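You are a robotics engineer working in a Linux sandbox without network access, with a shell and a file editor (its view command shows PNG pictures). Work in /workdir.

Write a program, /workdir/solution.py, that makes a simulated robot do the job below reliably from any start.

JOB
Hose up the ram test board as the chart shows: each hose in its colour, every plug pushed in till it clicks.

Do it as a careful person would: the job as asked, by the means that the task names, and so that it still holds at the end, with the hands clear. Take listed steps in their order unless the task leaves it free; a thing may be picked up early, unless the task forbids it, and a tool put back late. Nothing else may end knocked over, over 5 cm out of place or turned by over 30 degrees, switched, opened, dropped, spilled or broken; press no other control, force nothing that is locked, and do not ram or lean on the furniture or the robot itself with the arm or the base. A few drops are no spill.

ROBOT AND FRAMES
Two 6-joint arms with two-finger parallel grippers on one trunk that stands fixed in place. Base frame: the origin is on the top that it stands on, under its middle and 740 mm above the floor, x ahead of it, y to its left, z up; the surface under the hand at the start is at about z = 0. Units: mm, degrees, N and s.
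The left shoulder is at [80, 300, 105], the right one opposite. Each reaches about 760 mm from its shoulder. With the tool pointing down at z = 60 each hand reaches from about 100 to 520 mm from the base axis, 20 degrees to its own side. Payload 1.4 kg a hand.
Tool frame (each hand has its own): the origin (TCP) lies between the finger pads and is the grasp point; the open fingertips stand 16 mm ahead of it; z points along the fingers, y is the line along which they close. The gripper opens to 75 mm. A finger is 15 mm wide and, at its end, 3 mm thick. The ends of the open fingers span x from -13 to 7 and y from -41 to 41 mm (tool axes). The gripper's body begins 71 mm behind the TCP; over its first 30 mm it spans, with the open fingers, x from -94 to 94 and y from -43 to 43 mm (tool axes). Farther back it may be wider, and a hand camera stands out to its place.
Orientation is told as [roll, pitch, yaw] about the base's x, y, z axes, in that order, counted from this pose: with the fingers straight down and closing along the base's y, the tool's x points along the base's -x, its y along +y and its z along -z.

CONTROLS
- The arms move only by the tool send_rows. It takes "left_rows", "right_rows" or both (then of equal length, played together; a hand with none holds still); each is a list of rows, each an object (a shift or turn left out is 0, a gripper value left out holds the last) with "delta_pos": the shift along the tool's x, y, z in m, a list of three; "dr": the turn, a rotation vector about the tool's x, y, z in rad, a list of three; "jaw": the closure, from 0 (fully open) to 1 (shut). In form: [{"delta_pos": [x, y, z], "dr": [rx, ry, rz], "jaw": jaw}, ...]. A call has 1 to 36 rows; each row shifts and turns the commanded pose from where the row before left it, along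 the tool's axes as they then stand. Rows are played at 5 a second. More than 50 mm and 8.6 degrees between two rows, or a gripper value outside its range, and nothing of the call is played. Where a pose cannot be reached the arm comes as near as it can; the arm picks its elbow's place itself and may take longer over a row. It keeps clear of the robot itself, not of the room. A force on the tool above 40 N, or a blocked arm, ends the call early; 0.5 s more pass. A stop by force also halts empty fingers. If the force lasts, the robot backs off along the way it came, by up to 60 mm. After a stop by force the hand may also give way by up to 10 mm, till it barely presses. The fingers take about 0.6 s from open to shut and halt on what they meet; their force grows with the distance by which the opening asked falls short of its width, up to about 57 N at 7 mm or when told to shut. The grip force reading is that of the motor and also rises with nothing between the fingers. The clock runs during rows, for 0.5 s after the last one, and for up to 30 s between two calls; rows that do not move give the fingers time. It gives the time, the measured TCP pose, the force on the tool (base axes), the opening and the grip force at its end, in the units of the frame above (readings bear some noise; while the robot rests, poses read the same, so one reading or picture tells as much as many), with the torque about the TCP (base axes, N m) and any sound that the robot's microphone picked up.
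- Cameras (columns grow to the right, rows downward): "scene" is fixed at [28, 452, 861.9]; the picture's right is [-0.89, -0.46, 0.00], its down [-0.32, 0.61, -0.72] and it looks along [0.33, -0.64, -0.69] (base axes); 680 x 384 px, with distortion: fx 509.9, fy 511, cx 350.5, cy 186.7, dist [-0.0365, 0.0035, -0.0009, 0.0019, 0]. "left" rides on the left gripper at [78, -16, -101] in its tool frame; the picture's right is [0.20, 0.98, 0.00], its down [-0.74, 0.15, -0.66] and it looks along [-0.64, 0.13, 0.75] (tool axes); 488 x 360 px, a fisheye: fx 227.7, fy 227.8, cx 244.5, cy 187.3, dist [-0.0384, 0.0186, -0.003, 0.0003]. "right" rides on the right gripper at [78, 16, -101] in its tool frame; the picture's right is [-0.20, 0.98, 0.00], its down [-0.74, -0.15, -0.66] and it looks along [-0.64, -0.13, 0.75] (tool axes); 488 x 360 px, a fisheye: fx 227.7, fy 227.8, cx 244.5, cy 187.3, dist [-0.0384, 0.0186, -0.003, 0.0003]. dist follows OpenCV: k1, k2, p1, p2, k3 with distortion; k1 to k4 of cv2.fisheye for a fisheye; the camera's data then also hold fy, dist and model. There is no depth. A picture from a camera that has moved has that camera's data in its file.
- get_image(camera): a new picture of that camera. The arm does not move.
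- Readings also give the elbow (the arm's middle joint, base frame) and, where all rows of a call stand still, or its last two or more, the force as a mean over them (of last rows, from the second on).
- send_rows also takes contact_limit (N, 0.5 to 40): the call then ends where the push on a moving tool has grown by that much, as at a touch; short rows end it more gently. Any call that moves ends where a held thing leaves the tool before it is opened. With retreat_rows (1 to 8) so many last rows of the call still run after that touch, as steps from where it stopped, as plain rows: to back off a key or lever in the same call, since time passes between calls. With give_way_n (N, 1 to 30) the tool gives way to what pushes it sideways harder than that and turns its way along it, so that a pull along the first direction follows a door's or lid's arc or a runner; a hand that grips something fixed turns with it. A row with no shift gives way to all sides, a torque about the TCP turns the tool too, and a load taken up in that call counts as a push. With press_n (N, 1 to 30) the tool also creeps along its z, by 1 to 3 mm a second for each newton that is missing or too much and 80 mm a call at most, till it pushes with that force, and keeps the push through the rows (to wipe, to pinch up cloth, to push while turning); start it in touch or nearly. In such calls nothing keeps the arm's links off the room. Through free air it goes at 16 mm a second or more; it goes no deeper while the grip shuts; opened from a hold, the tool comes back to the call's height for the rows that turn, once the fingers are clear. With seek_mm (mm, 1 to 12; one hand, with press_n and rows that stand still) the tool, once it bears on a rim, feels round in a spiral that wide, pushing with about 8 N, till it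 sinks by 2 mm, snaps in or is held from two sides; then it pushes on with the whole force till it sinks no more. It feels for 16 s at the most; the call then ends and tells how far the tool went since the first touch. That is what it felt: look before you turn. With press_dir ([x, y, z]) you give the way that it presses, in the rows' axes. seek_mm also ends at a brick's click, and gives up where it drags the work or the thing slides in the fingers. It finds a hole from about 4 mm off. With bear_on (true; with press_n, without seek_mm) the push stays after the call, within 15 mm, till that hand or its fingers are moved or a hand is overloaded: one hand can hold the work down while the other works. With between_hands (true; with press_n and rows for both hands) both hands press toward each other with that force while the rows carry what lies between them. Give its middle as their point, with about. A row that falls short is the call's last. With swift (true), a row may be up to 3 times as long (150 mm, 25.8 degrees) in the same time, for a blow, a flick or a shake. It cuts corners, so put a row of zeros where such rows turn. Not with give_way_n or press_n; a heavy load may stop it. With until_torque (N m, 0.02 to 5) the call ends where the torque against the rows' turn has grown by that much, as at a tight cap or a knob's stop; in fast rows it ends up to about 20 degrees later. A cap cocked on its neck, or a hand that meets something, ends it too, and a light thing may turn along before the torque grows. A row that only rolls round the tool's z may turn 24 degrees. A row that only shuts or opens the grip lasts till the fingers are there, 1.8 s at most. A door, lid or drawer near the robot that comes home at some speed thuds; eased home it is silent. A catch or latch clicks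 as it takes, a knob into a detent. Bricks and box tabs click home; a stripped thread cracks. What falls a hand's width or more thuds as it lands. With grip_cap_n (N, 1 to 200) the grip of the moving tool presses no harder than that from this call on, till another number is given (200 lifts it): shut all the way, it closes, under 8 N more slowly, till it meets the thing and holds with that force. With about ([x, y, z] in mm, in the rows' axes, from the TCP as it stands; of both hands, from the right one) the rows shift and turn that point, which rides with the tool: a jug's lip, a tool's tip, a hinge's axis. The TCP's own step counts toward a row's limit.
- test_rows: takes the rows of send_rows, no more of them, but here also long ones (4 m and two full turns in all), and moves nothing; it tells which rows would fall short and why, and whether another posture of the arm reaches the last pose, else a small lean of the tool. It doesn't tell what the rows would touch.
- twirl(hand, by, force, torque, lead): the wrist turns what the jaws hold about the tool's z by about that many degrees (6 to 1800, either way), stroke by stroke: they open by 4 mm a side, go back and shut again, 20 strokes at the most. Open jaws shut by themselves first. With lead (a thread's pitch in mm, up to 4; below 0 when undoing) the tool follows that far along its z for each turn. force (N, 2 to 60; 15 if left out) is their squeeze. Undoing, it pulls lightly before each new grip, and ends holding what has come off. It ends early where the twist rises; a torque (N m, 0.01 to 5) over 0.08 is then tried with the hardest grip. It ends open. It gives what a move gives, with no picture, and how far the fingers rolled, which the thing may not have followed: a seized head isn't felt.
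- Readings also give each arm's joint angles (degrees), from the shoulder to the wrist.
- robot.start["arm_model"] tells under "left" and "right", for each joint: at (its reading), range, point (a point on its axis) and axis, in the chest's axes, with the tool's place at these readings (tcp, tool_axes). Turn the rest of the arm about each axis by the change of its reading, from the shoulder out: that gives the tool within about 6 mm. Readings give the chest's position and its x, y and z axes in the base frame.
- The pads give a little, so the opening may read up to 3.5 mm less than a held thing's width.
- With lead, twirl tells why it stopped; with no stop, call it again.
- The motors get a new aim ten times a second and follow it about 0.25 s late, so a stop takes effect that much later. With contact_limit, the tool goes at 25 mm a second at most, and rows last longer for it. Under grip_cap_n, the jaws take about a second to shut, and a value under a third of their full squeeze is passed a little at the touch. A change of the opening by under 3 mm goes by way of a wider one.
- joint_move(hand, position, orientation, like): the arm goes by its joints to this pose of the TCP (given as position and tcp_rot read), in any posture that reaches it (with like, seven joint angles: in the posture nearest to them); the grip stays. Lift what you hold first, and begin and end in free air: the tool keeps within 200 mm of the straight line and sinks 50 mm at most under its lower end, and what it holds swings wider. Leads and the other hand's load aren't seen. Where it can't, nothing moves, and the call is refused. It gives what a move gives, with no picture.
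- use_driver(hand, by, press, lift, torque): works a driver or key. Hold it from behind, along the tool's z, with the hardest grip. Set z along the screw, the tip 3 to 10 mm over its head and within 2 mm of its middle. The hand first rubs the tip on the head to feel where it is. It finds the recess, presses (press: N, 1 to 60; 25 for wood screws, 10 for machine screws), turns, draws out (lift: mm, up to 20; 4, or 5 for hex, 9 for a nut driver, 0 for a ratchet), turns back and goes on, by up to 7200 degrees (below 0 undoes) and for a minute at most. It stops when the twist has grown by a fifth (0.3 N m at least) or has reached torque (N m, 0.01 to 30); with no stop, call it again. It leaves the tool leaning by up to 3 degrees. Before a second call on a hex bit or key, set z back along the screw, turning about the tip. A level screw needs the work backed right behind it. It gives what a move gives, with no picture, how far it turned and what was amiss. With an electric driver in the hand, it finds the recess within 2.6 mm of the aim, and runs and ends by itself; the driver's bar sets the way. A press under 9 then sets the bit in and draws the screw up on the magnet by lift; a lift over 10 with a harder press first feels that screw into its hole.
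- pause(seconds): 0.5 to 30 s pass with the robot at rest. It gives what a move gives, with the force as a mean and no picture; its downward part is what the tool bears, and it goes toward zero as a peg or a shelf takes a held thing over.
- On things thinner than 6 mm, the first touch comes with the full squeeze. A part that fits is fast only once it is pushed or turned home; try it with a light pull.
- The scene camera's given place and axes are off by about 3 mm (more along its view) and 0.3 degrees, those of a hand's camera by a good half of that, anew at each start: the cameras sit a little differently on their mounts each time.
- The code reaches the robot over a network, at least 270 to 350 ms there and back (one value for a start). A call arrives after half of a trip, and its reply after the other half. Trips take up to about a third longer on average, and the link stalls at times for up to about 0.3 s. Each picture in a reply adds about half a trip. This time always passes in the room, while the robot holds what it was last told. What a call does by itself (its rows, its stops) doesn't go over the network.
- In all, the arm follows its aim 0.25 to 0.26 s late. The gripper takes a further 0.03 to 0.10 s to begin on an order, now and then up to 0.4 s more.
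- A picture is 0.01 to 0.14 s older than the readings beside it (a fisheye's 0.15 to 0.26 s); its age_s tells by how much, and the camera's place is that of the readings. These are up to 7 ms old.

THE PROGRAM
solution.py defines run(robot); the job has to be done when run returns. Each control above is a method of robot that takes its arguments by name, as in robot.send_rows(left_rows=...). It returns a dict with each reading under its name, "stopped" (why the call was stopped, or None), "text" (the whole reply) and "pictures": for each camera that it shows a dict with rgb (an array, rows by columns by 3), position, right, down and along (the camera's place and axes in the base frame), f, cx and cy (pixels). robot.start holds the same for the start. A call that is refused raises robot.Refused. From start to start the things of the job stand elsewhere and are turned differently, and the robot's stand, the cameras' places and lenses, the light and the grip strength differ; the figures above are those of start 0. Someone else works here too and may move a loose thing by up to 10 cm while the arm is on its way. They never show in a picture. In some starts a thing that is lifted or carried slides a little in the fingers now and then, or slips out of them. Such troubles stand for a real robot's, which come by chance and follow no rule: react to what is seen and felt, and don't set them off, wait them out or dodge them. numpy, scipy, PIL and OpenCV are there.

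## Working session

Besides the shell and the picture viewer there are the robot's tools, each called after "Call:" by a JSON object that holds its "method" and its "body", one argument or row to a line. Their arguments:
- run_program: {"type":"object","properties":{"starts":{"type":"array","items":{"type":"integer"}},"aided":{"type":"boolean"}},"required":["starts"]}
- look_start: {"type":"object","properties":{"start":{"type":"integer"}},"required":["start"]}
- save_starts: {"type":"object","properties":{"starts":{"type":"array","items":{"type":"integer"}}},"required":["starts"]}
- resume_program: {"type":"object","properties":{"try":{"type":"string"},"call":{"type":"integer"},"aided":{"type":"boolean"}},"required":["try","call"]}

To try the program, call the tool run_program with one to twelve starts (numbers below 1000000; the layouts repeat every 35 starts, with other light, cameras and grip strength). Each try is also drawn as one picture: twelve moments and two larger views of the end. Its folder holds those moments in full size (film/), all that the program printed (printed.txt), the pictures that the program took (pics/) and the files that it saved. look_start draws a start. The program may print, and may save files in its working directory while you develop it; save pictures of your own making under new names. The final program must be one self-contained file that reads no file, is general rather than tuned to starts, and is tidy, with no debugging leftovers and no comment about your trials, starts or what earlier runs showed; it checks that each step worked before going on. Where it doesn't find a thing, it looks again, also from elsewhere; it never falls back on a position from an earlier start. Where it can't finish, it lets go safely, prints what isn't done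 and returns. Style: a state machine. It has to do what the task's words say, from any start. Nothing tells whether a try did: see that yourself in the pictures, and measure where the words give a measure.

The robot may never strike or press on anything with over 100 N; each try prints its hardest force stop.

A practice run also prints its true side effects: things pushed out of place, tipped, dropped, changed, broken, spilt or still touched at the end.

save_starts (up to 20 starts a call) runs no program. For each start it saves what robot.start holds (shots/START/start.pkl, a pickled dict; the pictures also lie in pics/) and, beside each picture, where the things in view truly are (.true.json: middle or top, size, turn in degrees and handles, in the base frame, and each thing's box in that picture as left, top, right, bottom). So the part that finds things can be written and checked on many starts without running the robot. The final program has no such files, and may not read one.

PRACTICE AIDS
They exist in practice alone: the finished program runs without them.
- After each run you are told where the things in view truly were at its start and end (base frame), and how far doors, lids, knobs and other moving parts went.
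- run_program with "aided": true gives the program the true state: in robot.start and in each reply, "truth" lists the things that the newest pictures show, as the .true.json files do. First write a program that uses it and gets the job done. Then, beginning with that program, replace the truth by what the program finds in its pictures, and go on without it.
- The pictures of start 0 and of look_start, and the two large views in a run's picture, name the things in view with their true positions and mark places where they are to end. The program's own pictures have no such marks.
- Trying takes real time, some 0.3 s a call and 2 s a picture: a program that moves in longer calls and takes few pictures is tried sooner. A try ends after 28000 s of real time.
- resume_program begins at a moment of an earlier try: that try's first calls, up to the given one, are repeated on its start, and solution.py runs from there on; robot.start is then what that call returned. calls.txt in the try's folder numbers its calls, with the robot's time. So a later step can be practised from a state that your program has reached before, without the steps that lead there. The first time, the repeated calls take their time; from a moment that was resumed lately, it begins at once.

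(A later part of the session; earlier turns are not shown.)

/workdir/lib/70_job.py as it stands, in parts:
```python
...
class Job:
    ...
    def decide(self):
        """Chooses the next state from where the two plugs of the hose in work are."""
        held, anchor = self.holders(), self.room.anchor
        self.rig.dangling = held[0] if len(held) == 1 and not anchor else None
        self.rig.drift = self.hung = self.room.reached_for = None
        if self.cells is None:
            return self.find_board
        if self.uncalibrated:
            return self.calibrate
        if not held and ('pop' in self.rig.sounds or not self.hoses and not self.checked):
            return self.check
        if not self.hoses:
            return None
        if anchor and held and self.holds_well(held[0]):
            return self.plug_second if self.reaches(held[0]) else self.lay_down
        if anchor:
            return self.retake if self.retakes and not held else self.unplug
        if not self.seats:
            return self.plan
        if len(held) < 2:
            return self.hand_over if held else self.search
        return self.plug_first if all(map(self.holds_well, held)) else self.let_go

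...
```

Call:
{"method": "run_program", "body": {
  "starts": [72,75,77,83,70,98,86,74,76,99,79,78],
  "aided": true
}}

```text
start 72: the program ran to its end; ended at 1423 s after 351 calls; force stops 0; side effects: none; picture: runs/018_start72/film.png
truly, at the start (base frame, mm): black air hose middle [489.0, 289.0, 5.0]; black hose plug middle [324.0, 271.0, 7.0], turned -85.0 degrees; black hose plug middle [654.0, 302.0, 7.0], turned -85.0 degrees; blue air hose middle [345.0, 356.0, 5.0]; blue hose plug middle [180.0, 371.0, 8.0], turned -95.0 degrees; blue hose plug middle [510.0, 341.0, 8.0], turned -95.0 degrees; orange air hose middle [333.0, -158.0, 7.0]; orange hose plug middle [167.0, -159.0, 7.0], turned -95.0 degrees; orange hose plug middle [497.0, -140.0, 15.0], turned -78.0 degrees; blue air hose middle [441.0, -263.0, 4.0]; blue hose plug middle [276.0, -274.0, 8.0], turned -87.0 degrees; blue hose plug middle [606.0, -246.0, 8.0], turned -83.0 degrees; orange air hose middle [478.0, -340.0, 5.0]; orange hose plug middle [312.0, -346.0, 8.0], turned -88.0 degrees; orange hose plug middle [643.0, -335.0, 8.0], turned -88.0 degrees; hose chart middle [609.0, 23.0, 133.0], turned -90.0 degrees
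truly, at the end (base frame, mm): black air hose middle [347.0, 130.0, 141.0]; black hose plug middle [330.0, 175.0, 55.0], turned -111.0 degrees; black hose plug middle [330.0, 84.0, 56.0], turned 90.0 degrees; blue air hose middle [381.0, 54.0, 141.0]; blue hose plug middle [329.0, 43.0, 55.0], turned 171.0 degrees; blue hose plug middle [440.0, 57.0, 55.0], turned 16.0 degrees; orange air hose middle [385.0, -73.0, 142.0]; orange hose plug middle [441.0, -77.0, 56.0], turned 21.0 degrees; orange hose plug middle [330.0, -83.0, 55.0], turned -141.0 degrees; blue air hose middle [392.0, -22.0, 141.0]; blue hose plug middle [330.0, -41.0, 55.0], turned -75.0 degrees; blue hose plug middle [440.0, 3.0, 55.0], turned -131.0 degrees; orange air hose middle [391.0, 64.0, 135.0]; orange hose plug middle [330.0, 1.0, 55.0], turned -90.0 degrees; orange hose plug middle [440.0, 137.0, 55.0], turned -55.0 degrees; new contact tip middle [315.0, 655.0, 26.0], turned 90.0 degrees

start 75: the program ran to its end; ended at 1668 s after 426 calls; force stops 0; side effects: none; picture: runs/018_start75/film.png
truly, at the start (base frame, mm): black air hose middle [311.0, 288.0, 5.0]; black hose plug middle [151.0, 329.0, 7.0], turned -105.0 degrees; black hose plug middle [471.0, 241.0, 7.0], turned -106.0 degrees; blue air hose middle [486.0, 343.0, 5.0]; blue hose plug middle [327.0, 390.0, 8.0], turned -106.0 degrees; blue hose plug middle [645.0, 296.0, 8.0], turned -106.0 degrees; orange air hose middle [298.0, -174.0, 6.0]; orange hose plug middle [145.0, -111.0, 7.0], turned -119.0 degrees; orange hose plug middle [458.0, -213.0, 7.0], turned -97.0 degrees; blue air hose middle [270.0, -217.0, 5.0]; blue hose plug middle [108.0, -182.0, 8.0], turned -102.0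 degrees; blue hose plug middle [432.0, -251.0, 8.0], turned -102.0 degrees; orange air hose middle [269.0, -344.0, 5.0]; orange hose plug middle [112.0, -397.0, 8.0], turned -71.0 degrees; orange hose plug middle [426.0, -292.0, 8.0], turned -72.0 degrees; hose chart middle [629.0, 35.0, 133.0], turned -90.0 degrees
truly, at the end (base frame, mm): black air hose middle [351.0, 125.0, 138.0]; black hose plug middle [330.0, 85.0, 55.0], turned 140.0 degrees; black hose plug middle [331.0, 175.0, 56.0], turned 135.0 degrees; blue air hose middle [386.0, -31.0, 141.0]; blue hose plug middle [440.0, 4.0, 56.0], turned -164.0 degrees; blue hose plug middle [329.0, -41.0, 56.0], turned 70.0 degrees; orange air hose middle [380.0, -74.0, 143.0]; orange hose plug middle [440.0, -77.0, 55.0], turned 29.0 degrees; orange hose plug middle [330.0, -83.0, 55.0], turned 159.0 degrees; blue air hose middle [398.0, 40.0, 130.0]; blue hose plug middle [441.0, 57.0, 56.0], turned 17.0 degrees; blue hose plug middle [330.0, 43.0, 55.0], turned -155.0 degrees; orange air hose middle [404.0, 69.0, 124.0]; orange hose plug middle [440.0, 137.0, 56.0], turned -3.0 degrees; orange hose plug middle [330.0, 1.0, 55.0], turned 111.0 degrees
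hand_over: the orange plug has moved

start 77: the program ran to its end; ended at 1738 s after 427 calls; force stops 0; side effects: none; picture: runs/018_start77/film.png
truly, at the start (base frame, mm): black air hose middle [304.0, 123.0, 6.0]; black hose plug middle [138.0, 114.0, 7.0], turned -90.0 degrees; black hose plug middle [469.0, 136.0, 7.0], turned -83.0 degrees; blue air hose middle [240.0, 112.0, 4.0]; blue hose plug middle [84.0, 58.0, 8.0], turned -71.0 degrees; blue hose plug middle [397.0, 167.0, 8.0], turned -71.0 degrees; orange air hose middle [113.0, -298.0, 5.0]; orange hose plug middle [-48.0, -262.0, 8.0], turned -103.0 degrees; orange hose plug middle [275.0, -335.0, 8.0], turned -103.0 degrees; blue air hose middle [268.0, -391.0, 4.0]; blue hose plug middle [105.0, -420.0, 8.0], turned -80.0 degrees; blue hose plug middle [431.0, -361.0, 8.0], turned -80.0 degrees; orange air hose middle [141.0, -398.0, 5.0]; orange hose plug middle [-24.0, -410.0, 8.0], turned -86.0 degrees; orange hose plug middle [307.0, -395.0, 9.0], turned -92.0 degrees; hose chart middle [481.0, -115.0, 133.0], turned -90.0 degrees
truly, at the end (base frame, mm): black air hose middle [181.0, -13.0, 142.0]; black hose plug middle [180.0, 25.0, 55.0], turned -167.0 degrees; black hose plug middle [180.0, -65.0, 55.0], turned 57.0 degrees; blue air hose middle [224.0, -187.0, 115.0]; blue hose plug middle [290.0, -148.0, 56.0], turned -18.0 degrees; blue hose plug middle [181.0, -192.0, 57.0], turned 93.0 degrees; orange air hose middle [232.0, -76.0, 137.0]; orange hose plug middle [290.0, -14.0, 56.0], turned -124.0 degrees; orange hose plug middle [180.0, -147.0, 57.0], turned 16.0 degrees; blue air hose middle [241.0, -86.0, 137.0]; blue hose plug middle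 [179.0, -108.0, 56.0], turned 26.0 degrees; blue hose plug middle [291.0, -92.0, 56.0], turned 158.0 degrees; orange air hose middle [232.0, -247.0, 137.0]; orange hose plug middle [179.0, -233.0, 56.0], turned -108.0 degrees; orange hose plug middle [290.0, -227.0, 56.0], turned -144.0 degrees; new gas diffuser middle [255.0, 505.0, 14.0], turned 90.0 degrees
pick: the orange plug is not where it was expected
let_go: there is no free way for the arm

start 83: the program ran to its end; ended at 1909 s after 442 calls; force stops 0; side effects: hose orange a is still touched; hose orange b is still touched; picture: runs/018_start83/film.png
truly, at the start (base frame, mm): black air hose middle [436.0, 289.0, 5.0]; black hose plug middle [270.0, 282.0, 7.0], turned -89.0 degrees; black hose plug middle [601.0, 291.0, 7.0], turned -89.0 degrees; blue air hose middle [306.0, 342.0, 5.0]; blue hose plug middle [142.0, 325.0, 8.0], turned -84.0 degrees; blue hose plug middle [471.0, 360.0, 8.0], turned -84.0 degrees; orange air hose middle [315.0, -237.0, 6.0]; orange hose plug middle [156.0, -285.0, 7.0], turned -76.0 degrees; orange hose plug middle [467.0, -172.0, 7.0], turned -64.0 degrees; blue air hose middle [295.0, -223.0, 4.0]; blue hose plug middle [138.0, -170.0, 8.0], turned -106.0 degrees; blue hose plug middle [447.0, -288.0, 8.0], turned -115.0 degrees; orange air hose middle [351.0, -368.0, 5.0]; orange hose plug middle [188.0, -397.0, 8.0], turned -80.0 degrees; orange hose plug middle [514.0, -339.0, 8.0], turned -80.0 degrees; hose chart middle [629.0, 35.0, 133.0], turned -90.0 degrees
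truly, at the end (base frame, mm): black air hose middle [333.0, 129.0, 144.0]; black hose plug middle [331.0, 176.0, 56.0], turned -135.0 degrees; black hose plug middle [330.0, 85.0, 55.0], turned 58.0 degrees; blue air hose middle [387.0, 40.0, 141.0]; blue hose plug middle [330.0, 43.0, 55.0], turned 138.0 degrees; blue hose plug middle [441.0, 57.0, 55.0], turned 48.0 degrees; orange air hose middle [413.0, -8.0, 165.0]; orange hose plug middle [522.0, 22.0, 137.0], turned 162.0 degrees; orange hose plug middle [329.0, 1.0, 62.0], turned 151.0 degrees; blue air hose middle [387.0, -26.0, 141.0]; blue hose plug middle [330.0, -41.0, 55.0], turned -76.0 degrees; blue hose plug middle [441.0, 3.0, 56.0], turned -21.0 degrees; orange air hose middle [380.0, -71.0, 142.0]; orange hose plug middle [441.0, -77.0, 56.0], turned 4.0 degrees; orange hose plug middle [330.0, -83.0, 55.0], turned -140.0 degrees; hose chart middle [629.0, 35.0, 133.0], turned -90.0 degrees
hand_over: the blue plug is not where it was expected
hand_over: the blue plug is not where it was expected
hand_over: the blue plug is not where it was expected
hand_over: the blue plug is not where it was expected
hand_over: the blue plug is not where it was expected
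hand_over: the blue plug is not where it was expected
pick: the plug cannot be reached

start 70: the program ran to its end; ended at 1505 s after 389 calls; force stops 0; side effects: none; picture: runs/018_start70/film.png
truly, at the start (base frame, mm): black air hose middle [341.0, -47.0, 5.0]; black hose plug middle [176.0, -68.0, 7.0], turned -84.0 degrees; black hose plug middle [506.0, -32.0, 7.0], turned -84.0 degrees; blue air hose middle [393.0, 16.0, 5.0]; blue hose plug middle [230.0, -14.0, 8.0], turned -80.0 degrees; blue hose plug middle [556.0, 46.0, 8.0], turned -80.0 degrees; orange air hose middle [331.0, -490.0, 5.0]; orange hose plug middle [168.0, -461.0, 8.0], turned -100.0 degrees; orange hose plug middle [494.0, -520.0, 8.0], turned -100.0 degrees; blue air hose middle [337.0, -574.0, 5.0]; blue hose plug middle [172.0, -585.0, 8.0], turned -87.0 degrees; blue hose plug middle [503.0, -563.0, 8.0], turned -86.0 degrees; orange air hose middle [271.0, -620.0, 5.0]; orange hose plug middle [109.0, -584.0, 8.0], turned -103.0 degrees; orange hose plug middle [433.0, -655.0, 8.0], turned -102.0 degrees; new gas diffuser middle [405.0, 355.0, 14.0], turned 90.0 degrees
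truly, at the end (base frame, mm): black air hose middle [339.0, -169.0, 143.0]; black hose plug middle [330.0, -124.0, 56.0], turned -149.0 degrees; black hose plug middle [330.0, -216.0, 56.0], turned 138.0 degrees; blue air hose middle [411.0, -314.0, 77.0]; blue hose plug middle [329.0, -342.0, 56.0], turned -159.0 degrees; blue hose plug middle [441.0, -297.0, 56.0], turned -92.0 degrees; orange air hose middle [380.0, -378.0, 142.0]; orange hose plug middle [441.0, -377.0, 56.0], turned -40.0 degrees; orange hose plug middle [329.0, -383.0, 55.0], turned 174.0 degrees; blue air hose middle [382.0, -246.0, 142.0]; blue hose plug middle [329.0, -257.0, 56.0], turned -125.0 degrees; blue hose plug middle [440.0, -243.0, 55.0], turned 71.0 degrees; orange air hose middle [397.0, -235.0, 133.0]; orange hose plug middle [330.0, -299.0, 55.0], turned -89.0 degrees; orange hose plug middle [440.0, -163.0, 55.0], turned 22.0 degrees; new contact tip middle [315.0, 355.0, 26.0], turned 90.0 degrees
plug_first: there is no free way for the arm
plug_second: row 1 steps farther than a row can; nothing moved

start 98: the program ran to its end; ended at 1903 s after 468 calls; force stops 0; side effects: hose blue b is still touched; picture: runs/018_start98/film.png
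truly, at the start (base frame, mm): black air hose middle [175.0, 81.0, 5.0]; black hose plug middle [10.0, 96.0, 7.0], turned -96.0 degrees; black hose plug middle [339.0, 61.0, 7.0], turned -97.0 degrees; blue air hose middle [355.0, 106.0, 5.0]; blue hose plug middle [190.0, 110.0, 8.0], turned -91.0 degrees; blue hose plug middle [521.0, 101.0, 8.0], turned -92.0 degrees; orange air hose middle [157.0, -430.0, 5.0]; orange hose plug middle [-4.0, -469.0, 8.0], turned -77.0 degrees; orange hose plug middle [318.0, -392.0, 8.0], turned -77.0 degrees; blue air hose middle [119.0, -408.0, 8.0]; blue hose plug middle [-38.0, -354.0, 7.0], turned -110.0 degrees; blue hose plug middle [274.0, -466.0, 8.0], turned -112.0 degrees; orange air hose middle [245.0, -514.0, 5.0]; orange hose plug middle [83.0, -549.0, 8.0], turned -78.0 degrees; orange hose plug middle [407.0, -481.0, 8.0], turned -78.0 degrees; hose chart middle [473.0, -176.0, 133.0], turned -90.0 degrees
truly, at the end (base frame, mm): black air hose middle [190.0, -67.0, 141.0]; black hose plug middle [181.0, -25.0, 56.0], turned -176.0 degrees; black hose plug middle [180.0, -115.0, 55.0], turned 73.0 degrees; blue air hose middle [234.0, -166.0, 54.0]; blue hose plug middle [98.0, -154.0, 12.0], turned -166.0 degrees; blue hose plug middle [363.0, -235.0, 12.0], turned -38.0 degrees; orange air hose middle [160.0, -440.0, 6.0]; orange hose plug middle [-2.0, -475.0, 7.0], turned -81.0 degrees; orange hose plug middle [320.0, -397.0, 7.0], turned -71.0 degrees; blue air hose middle [336.0, 33.0, 274.0]; blue hose plug middle [297.0, 53.0, 147.0], turned -124.0 degrees; blue hose plug middle [408.0, 48.0, 360.0], turned -108.0 degrees; orange air hose middle [237.0, -125.0, 126.0]; orange hose plug middle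 [289.0, -65.0, 56.0], turned -39.0 degrees; orange hose plug middle [180.0, -198.0, 56.0], turned -173.0 degrees; new gas diffuser middle [255.0, 455.0, 14.0], turned 90.0 degrees
check: the orange hose has come out
unplug: a move was cut short
hand_over: the orange plug has moved
hand_over: the fingers did not shut on the plug alone
hand_over: the fingers did not shut on the plug alone
check: the blue hose has come out
hand_over: the fingers did not shut on the plug alone
hand_over: the blue plug has moved
hand_over: the blue plug is not where it was expected
hand_over: the blue plug has moved
hand_over: the fingers did not shut on the plug alone

start 86: the program ran to its end; ended at 1903 s after 478 calls; force stops 0; side effects: hose orange a is still touched; hose orange b is still touched; picture: runs/018_start86/film.png
truly, at the start (base frame, mm): black air hose middle [356.0, 187.0, 9.0]; black hose plug middle [202.0, 247.0, 7.0], turned -115.0 degrees; black hose plug middle [515.0, 139.0, 8.0], turned -104.0 degrees; blue air hose middle [294.0, 141.0, 4.0]; blue hose plug middle [136.0, 91.0, 8.0], turned -74.0 degrees; blue hose plug middle [451.0, 194.0, 8.0], turned -72.0 degrees; orange air hose middle [328.0, -344.0, 6.0]; orange hose plug middle [162.0, -341.0, 7.0], turned -91.0 degrees; orange hose plug middle [494.0, -352.0, 7.0], turned -92.0 degrees; blue air hose middle [433.0, -384.0, 4.0]; blue hose plug middle [269.0, -408.0, 8.0], turned -84.0 degrees; orange air hose middle [394.0, -407.0, 8.0]; orange hose plug middle [229.0, -385.0, 8.0], turned 88.0 degrees; orange hose plug middle [555.0, -444.0, 8.0], turned 75.0 degrees; new gas diffuser middle [355.0, 505.0, 14.0], turned 90.0 degrees; new contact tip middle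 [265.0, 505.0, 26.0], turned 90.0 degrees
truly, at the end (base frame, mm): black air hose middle [287.0, -36.0, 140.0]; black hose plug middle [280.0, -65.0, 55.0], turned -155.0 degrees; black hose plug middle [280.0, 24.0, 56.0], turned 20.0 degrees; blue air hose middle [339.0, -181.0, 140.0]; blue hose plug middle [390.0, -146.0, 55.0], turned -164.0 degrees; blue hose plug middle [280.0, -191.0, 55.0], turned 69.0 degrees; orange air hose middle [358.0, -141.0, 157.0]; orange hose plug middle [455.0, -83.0, 119.0], turned 128.0 degrees; orange hose plug middle [279.0, -149.0, 56.0], turned 105.0 degrees; blue air hose middle [338.0, -108.0, 141.0]; blue hose plug middle [279.0, -107.0, 55.0], turned -91.0 degrees; blue hose plug middle [391.0, -93.0, 56.0], turned -41.0 degrees; orange air hose middle [342.0, -230.0, 142.0]; orange hose plug middle [391.0, -227.0, 56.0], turned 154.0 degrees; orange hose plug middle [280.0, -233.0, 55.0], turned 0.0 degrees; hose chart middle [579.0, -115.0, 133.0], turned -90.0 degrees
search: no orange plug is to be seen within reach
search: no orange plug is to be seen within reach
search: no orange plug is to be seen within reach
search: no orange plug is to be seen within reach
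search: no orange plug is to be seen within reach
pick: the plug cannot be reached
search: no orange plug is to be seen within reach
pick: the plug cannot be reached
search: no orange plug is to be seen within reach
search: a move was cut short
search: no orange plug is to be seen within reach

start 74: the program ran to its end; ended at 1476 s after 378 calls; force stops 0; side effects: none; picture: runs/018_start74/film.png
truly, at the start (base frame, mm): black air hose middle [449.0, 209.0, 5.0]; black hose plug middle [288.0, 168.0, 7.0], turned -77.0 degrees; black hose plug middle [611.0, 245.0, 7.0], turned -77.0 degrees; blue air hose middle [343.0, 202.0, 5.0]; blue hose plug middle [182.0, 162.0, 8.0], turned -76.0 degrees; blue hose plug middle [503.0, 243.0, 8.0], turned -76.0 degrees; orange air hose middle [505.0, -310.0, 5.0]; orange hose plug middle [342.0, -281.0, 8.0], turned -100.0 degrees; orange hose plug middle [668.0, -340.0, 8.0], turned -100.0 degrees; blue air hose middle [502.0, -390.0, 5.0]; blue hose plug middle [338.0, -363.0, 8.0], turned -99.0 degrees; blue hose plug middle [665.0, -416.0, 8.0], turned -99.0 degrees; orange air hose middle [337.0, -449.0, 5.0]; orange hose plug middle [180.0, -396.0, 8.0], turned -109.0 degrees; orange hose plug middle [494.0, -502.0, 8.0], turned -109.0 degrees; new gas diffuser middle [405.0, 555.0, 14.0], turned 90.0 degrees
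truly, at the end (base frame, mm): black air hose middle [343.0, 29.0, 142.0]; black hose plug middle [330.0, 76.0, 56.0], turned -145.0 degrees; black hose plug middle [331.0, -16.0, 56.0], turned -178.0 degrees; blue air hose middle [387.0, -130.0, 140.0]; blue hose plug middle [441.0, -97.0, 56.0], turned -165.0 degrees; blue hose plug middle [330.0, -141.0, 55.0], turned 0.0 degrees; orange air hose middle [386.0, -30.0, 136.0]; orange hose plug middle [330.0, -98.0, 56.0], turned 175.0 degrees; orange hose plug middle [440.0, 37.0, 56.0], turned 50.0 degrees; blue air hose middle [381.0, -39.0, 139.0]; blue hose plug middle [330.0, -57.0, 56.0], turned 132.0 degrees; blue hose plug middle [440.0, -43.0, 55.0], turned 75.0 degrees; orange air hose middle [380.0, -175.0, 143.0]; orange hose plug middle [440.0, -177.0, 56.0], turned -6.0 degrees; orange hose plug middle [330.0, -183.0, 55.0], turned 170.0 degrees; new contact tip middle [315.0, 555.0, 26.0], turned 90.0 degrees

start 76: the program ran to its end; ended at 1348 s after 345 calls; force stops 0; side effects: none; picture: runs/018_start76/film.png
truly, at the start (base frame, mm): black air hose middle [303.0, -14.0, 5.0]; black hose plug middle [144.0, -59.0, 7.0], turned -76.0 degrees; black hose plug middle [464.0, 25.0, 7.0], turned -76.0 degrees; blue air hose middle [489.0, 100.0, 5.0]; blue hose plug middle [332.0, 154.0, 8.0], turned -109.0 degrees; blue hose plug middle [646.0, 47.0, 8.0], turned -109.0 degrees; orange air hose middle [388.0, -429.0, 5.0]; orange hose plug middle [224.0, -404.0, 8.0], turned -99.0 degrees; orange hose plug middle [551.0, -455.0, 8.0], turned -99.0 degrees; blue air hose middle [280.0, -501.0, 5.0]; blue hose plug middle [116.0, -483.0, 8.0], turned -96.0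 degrees; blue hose plug middle [445.0, -519.0, 8.0], turned -96.0 degrees; orange air hose middle [401.0, -597.0, 5.0]; orange hose plug middle [238.0, -569.0, 8.0], turned -100.0 degrees; orange hose plug middle [564.0, -626.0, 8.0], turned -100.0 degrees; new gas diffuser middle [405.0, 405.0, 14.0], turned 90.0 degrees
truly, at the end (base frame, mm): black air hose middle [342.0, -119.0, 141.0]; black hose plug middle [330.0, -75.0, 55.0], turned -148.0 degrees; black hose plug middle [330.0, -166.0, 56.0], turned -164.0 degrees; blue air hose middle [374.0, -227.0, 96.0]; blue hose plug middle [440.0, -194.0, 56.0], turned -165.0 degrees; blue hose plug middle [330.0, -206.0, 56.0], turned 4.0 degrees; orange air hose middle [394.0, -190.0, 134.0]; orange hose plug middle [330.0, -249.0, 56.0], turned -116.0 degrees; orange hose plug middle [439.0, -113.0, 56.0], turned -22.0 degrees; blue air hose middle [391.0, -282.0, 139.0]; blue hose plug middle [330.0, -292.0, 56.0], turned -131.0 degrees; blue hose plug middle [440.0, -247.0, 55.0], turned 50.0 degrees; orange air hose middle [386.0, -318.0, 141.0]; orange hose plug middle [440.0, -327.0, 56.0], turned -33.0 degrees; orange hose plug middle [330.0, -333.0, 55.0], turned 141.0 degrees; new contact tip middle [315.0, 405.0, 26.0], turned 90.0 degrees

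start 99: the program ran to its end; ended at 1864 s after 439 calls; force stops 0; side effects: none; picture: runs/018_start99/film.png
truly, at the start (base frame, mm): black air hose middle [135.0, 249.0, 5.0]; black hose plug middle [-26.0, 288.0, 7.0], turned -105.0 degrees; black hose plug middle [295.0, 204.0, 8.0], turned -108.0 degrees; blue air hose middle [282.0, 221.0, 5.0]; blue hose plug middle [445.0, 252.0, 8.0], turned -79.0 degrees; orange air hose middle [149.0, -211.0, 5.0]; orange hose plug middle [-10.0, -166.0, 8.0], turned -106.0 degrees; orange hose plug middle [309.0, -256.0, 8.0], turned -106.0 degrees; blue air hose middle [308.0, -346.0, 5.0]; blue hose plug middle [153.0, -288.0, 8.0], turned -110.0 degrees; blue hose plug middle [463.0, -404.0, 8.0], turned -111.0 degrees; orange air hose middle [170.0, -369.0, 5.0]; orange hose plug middle [4.0, -378.0, 8.0], turned -87.0 degrees; orange hose plug middle [335.0, -362.0, 8.0], turned -88.0 degrees; hose chart middle [479.0, -15.0, 133.0], turned -90.0 degrees; new gas diffuser middle [255.0, 605.0, 14.0], turned 90.0 degrees
truly, at the end (base frame, mm): black air hose middle [182.0, 90.0, 142.0]; black hose plug middle [180.0, 35.0, 55.0], turned 134.0 degrees; black hose plug middle [180.0, 126.0, 56.0], turned 172.0 degrees; blue air hose middle [241.0, -87.0, 136.0]; blue hose plug middle [290.0, -47.0, 55.0], turned -166.0 degrees; blue hose plug middle [179.0, -92.0, 56.0], turned 104.0 degrees; orange air hose middle [236.0, -139.0, 141.0]; orange hose plug middle [180.0, -133.0, 55.0], turned -125.0 degrees; orange hose plug middle [290.0, -127.0, 55.0], turned -144.0 degrees; blue air hose middle [233.0, 29.0, 116.0]; blue hose plug middle [291.0, 8.0, 56.0], turned -155.0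 degrees; blue hose plug middle [180.0, -7.0, 55.0], turned -113.0 degrees; orange air hose middle [237.0, 23.0, 134.0]; orange hose plug middle [290.0, 87.0, 55.0], turned -131.0 degrees; orange hose plug middle [180.0, -49.0, 55.0], turned 19.0 degrees; new gas diffuser middle [255.0, 605.0, 14.0], turned 90.0 degrees

start 79: the program ran to its end; ended at 1383 s after 358 calls; force stops 0; side effects: none; picture: runs/018_start79/film.png
truly, at the start (base frame, mm): black air hose middle [455.0, 300.0, 5.0]; black hose plug middle [290.0, 296.0, 7.0], turned -90.0 degrees; blue air hose middle [322.0, 367.0, 5.0]; blue hose plug middle [158.0, 347.0, 8.0], turned -83.0 degrees; blue hose plug middle [487.0, 388.0, 8.0], turned -83.0 degrees; orange air hose middle [252.0, -149.0, 6.0]; orange hose plug middle [91.0, -110.0, 7.0], turned -107.0 degrees; orange hose plug middle [415.0, -181.0, 7.0], turned -99.0 degrees; blue air hose middle [362.0, -211.0, 6.0]; blue hose plug middle [519.0, -265.0, 7.0], turned -107.0 degrees; orange air hose middle [431.0, -255.0, 7.0]; orange hose plug middle [269.0, -289.0, 7.0], turned -74.0 degrees; orange hose plug middle [596.0, -242.0, 7.0], turned -92.0 degrees; new contact tip middle [315.0, 655.0, 26.0], turned 90.0 degrees; wooden tip block middle [315.0, 655.0, 7.0], turned -90.0 degrees; new gas diffuser middle [405.0, 655.0, 14.0], turned 90.0 degrees
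truly, at the end (base frame, mm): black air hose middle [344.0, 129.0, 142.0]; black hose plug middle [330.0, 176.0, 56.0], turned -135.0 degrees; black hose plug middle [331.0, 84.0, 56.0], turned -160.0 degrees; blue air hose middle [381.0, 60.0, 141.0]; blue hose plug middle [329.0, 43.0, 56.0], turned 151.0 degrees; blue hose plug middle [440.0, 57.0, 55.0], turned 11.0 degrees; orange air hose middle [392.0, 69.0, 136.0]; orange hose plug middle [330.0, 1.0, 55.0], turned -65.0 degrees; orange hose plug middle [440.0, 137.0, 55.0], turned 39.0 degrees; blue air hose middle [392.0, -31.0, 139.0]; blue hose plug middle [330.0, -41.0, 55.0], turned -79.0 degrees; blue hose plug middle [440.0, 3.0, 55.0], turned -42.0 degrees; orange air hose middle [378.0, -72.0, 141.0]; orange hose plug middle [440.0, -77.0, 56.0], turned -27.0 degrees; orange hose plug middle [330.0, -83.0, 55.0], turned -174.0 degrees; new gas diffuser middle [405.0, 655.0, 14.0], turned 90.0 degrees
hand_over: a move was cut short
hand_over: the black plug is not where it was expected

start 78: the program ran to its end; ended at 1352 s after 336 calls; force stops 0; side effects: none; picture: runs/018_start78/film.png
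truly, at the start (base frame, mm): black air hose middle [221.0, 64.0, 5.0]; black hose plug middle [55.0, 67.0, 7.0], turned -92.0 degrees; black hose plug middle [387.0, 55.0, 7.0], turned -93.0 degrees; blue air hose middle [149.0, 141.0, 5.0]; blue hose plug middle [-14.0, 168.0, 8.0], turned -99.0 degrees; blue hose plug middle [313.0, 115.0, 8.0], turned -99.0 degrees; orange air hose middle [389.0, -426.0, 5.0]; orange hose plug middle [224.0, -413.0, 8.0], turned -95.0 degrees; blue air hose middle [178.0, -412.0, 5.0]; blue hose plug middle [14.0, -437.0, 8.0], turned -81.0 degrees; blue hose plug middle [342.0, -386.0, 8.0], turned -81.0 degrees; orange air hose middle [219.0, -488.0, 5.0]; orange hose plug middle [54.0, -492.0, 8.0], turned -89.0 degrees; orange hose plug middle [385.0, -485.0, 8.0], turned -89.0 degrees; new gas diffuser middle [305.0, 455.0, 14.0], turned 90.0 degrees; new contact tip middle [215.0, 455.0, 26.0], turned 90.0 degrees
truly, at the end (base frame, mm): black air hose middle [237.0, -69.0, 143.0]; black hose plug middle [228.0, -115.0, 56.0], turned -58.0 degrees; black hose plug middle [230.0, -24.0, 55.0], turned -27.0 degrees; blue air hose middle [290.0, -216.0, 142.0]; blue hose plug middle [230.0, -242.0, 56.0], turned 19.0 degrees; blue hose plug middle [340.0, -197.0, 56.0], turned 165.0 degrees; orange air hose middle [300.0, -143.0, 131.0]; orange hose plug middle [340.0, -64.0, 56.0], turned -119.0 degrees; orange hose plug middle [231.0, -199.0, 56.0], turned -113.0 degrees; blue air hose middle [289.0, -133.0, 137.0]; blue hose plug middle [340.0, -142.0, 56.0], turned -39.0 degrees; blue hose plug middle [229.0, -157.0, 56.0], turned 146.0 degrees; orange air hose middle [276.0, -282.0, 143.0]; orange hose plug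 middle [340.0, -278.0, 57.0], turned -35.0 degrees; orange hose plug middle [230.0, -283.0, 55.0], turned -170.0 degrees; torch leaflet middle [529.0, 595.0, 133.0], turned -90.0 degrees
```

```bash
cd /workdir && cp -r lib /tmp/lib_018 && for d in runs/018_*; do echo "$d: $(grep -E 'STATE' $d/log.txt | grep -v -E 'calibrate|find_board' | awk '{print $4}' | sed 's/hand_over/H/;s/pick/p/;s/plug_first/1/;s/plug_second/2/;s/let_go/LG/;s/lay_down/LD/;s/finish/F/;s/unplug/UP/;s/retake/RT/;s/check/C/' | tr -d '\n') $(tail -1 $d/log.txt)"; grep -E "SETBACK|Traceback" $d/log.txt | cut -c1-110; done
```

```text
runs/018_start70: pH1LDRT2pH1122pH12pH12pH12CF [389 1505] END left 0 real 2831 cpu 172
[148 538]   SETBACK plug_first there is no free way for the arm line [1654, 1077, 1828, 1072] ['travel', 'rout
[208 798]   SETBACK plug_second row 1 steps farther than a row can; nothing moved line [1667, 1622, 1609, 1915
runs/018_start72: pH12pHLGH12pH12pH12pH12CF [351 1423] END left 0 real 2580 cpu 229
runs/018_start74: pH12pH12pHLGH12pH12pHLGH12CF [378 1476] END left 0 real 2670 cpu 172
runs/018_start75: pH12pHLGH12pH12pHLGH12pHLGHH12CF [426 1668] END left 0 real 2920 cpu 227
[380 1484]   SETBACK hand_over the orange plug has moved line [1585, 1897, 1458] ['take', 'take']
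runs/018_start76: pH12pH12pHLGH12pH12pH12CF [345 1348] END left 0 real 2526 cpu 155
runs/018_start77: pH12pHLGH12pHLGH12pHLGH12ppHLGLGH12CF [427 1738] END left 0 real 3409 cpu 287
[323 1311]   SETBACK pick the orange plug is not where it was expected line [1477, 1883, 1443] ['inspect', 'in
[352 1419]   SETBACK let_go there is no free way for the arm line [1592, 1077, 1828, 1072] ['travel', 'route',
runs/018_start78: pH12pH12pHLGH12pH12pH12CF [336 1352] END left 0 real 2503 cpu 179
runs/018_start79: pH12pH12pHLGH12pHHH12pH12CF [358 1382] END left 0 real 2469 cpu 206
[248 946]   SETBACK hand_over a move was cut short line [1585, 1897, 1462, 876, 870, 1963, 968] ['take', 'take
[260 988]   SETBACK hand_over the black plug is not where it was expected line [1576, 1883, 1443] ['inspect', 
runs/018_start83: pH12pHHHHHHHLGH12pH12pH12ppHLGH1 [442 1908] END left 1 real 3362 cpu 354
[130 526]   SETBACK hand_over the blue plug is not where it was expected line [1576, 1883, 1443] ['inspect', '
[141 582]   SETBACK hand_over the blue plug is not where it was expected line [1576, 1883, 1443] ['inspect', '
[152 641]   SETBACK hand_over the blue plug is not where it was expected line [1576, 1883, 1443] ['inspect', '
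[163 694]   SETBACK hand_over the blue plug is not where it was expected line [1576, 1883, 1443] ['inspect', '
[174 741]   SETBACK hand_over the blue plug is not where it was expected line [1576, 1883, 1443] ['inspect', '
[185 786]   SETBACK hand_over the blue plug is not where it was expected line [1576, 1883, 1443] ['inspect', '
[383 1631]   SETBACK pick the plug cannot be reached line [1480] []
runs/018_start86: pH12pH12pH12pH12pppHLGH1 [478 1903] END left 1 real 3128 cpu 407
[255 1008]   SETBACK search no orange plug is to be seen within reach line [1407] []
[271 1083]   SETBACK search no orange plug is to be seen within reach line [1407] []
[289 1151]   SETBACK search no orange plug is to be seen within reach line [1407] []
[311 1229]   SETBACK search no orange plug is to be seen within reach line [1407] []
[328 1301]   SETBACK search no orange plug is to be seen within reach line [1407] []
[354 1392]   SETBACK pick the plug cannot be reached line [1480] []
[358 1404]   SETBACK search no orange plug is to be seen within reach line [1407] []
[382 1490]   SETBACK pick the plug cannot be reached line [1480] []
[386 1503]   SETBACK search no orange plug is to be seen within reach line [1407] []
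[403 1577]   SETBACK search a move was cut short line [1408, 1353, 1124, 1087, 1963, 968] ['look_around', 'vie
[408 1599]   SETBACK search no orange plug is to be seen within reach line [1407] []
runs/018_start98: pH12pH12CUPHHHH12CpH12pHLGHHHHHHLGH [468 1903] END left 3 real 3746 cpu 247
[146 559]   SETBACK check the orange hose has come out line [1756] []
[160 621]   SETBACK unplug a move was cut short line [1730, 1511, 1087, 1963, 968] ['hoist', 'travel', 'play',
[171 672]   SETBACK hand_over the orange plug has moved line [1585, 1897, 1458] ['take', 'take']
[186 731]   SETBACK hand_over the fingers did not shut on the plug alone line [1585, 1897, 1469] ['take', 'tak
[201 789]   SETBACK hand_over the fingers did not shut on the plug alone line [1585, 1897, 1469] ['take', 'tak
[272 1055]   SETBACK check the blue hose has come out line [1756] []
[396 1572]   SETBACK hand_over the fingers did not shut on the plug alone line [1585, 1897, 1469] ['take', 'ta
[405 1614]   SETBACK hand_over the blue plug has moved line [1585, 1897, 1458] ['take', 'take']
[416 1662]   SETBACK hand_over the blue plug is not where it was expected line [1576, 1883, 1443] ['inspect', 
[426 1715]   SETBACK hand_over the blue plug has moved line [1585, 1897, 1458] ['take', 'take']
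[444 1794]   SETBACK hand_over the fingers did not shut on the plug alone line [1585, 1897, 1469] ['take', 'ta
runs/018_start99: pHLGH12pH12pHLGH12pHLGHH12pHLGH12CF [439 1864] END left 0 real 3194 cpu 336
```

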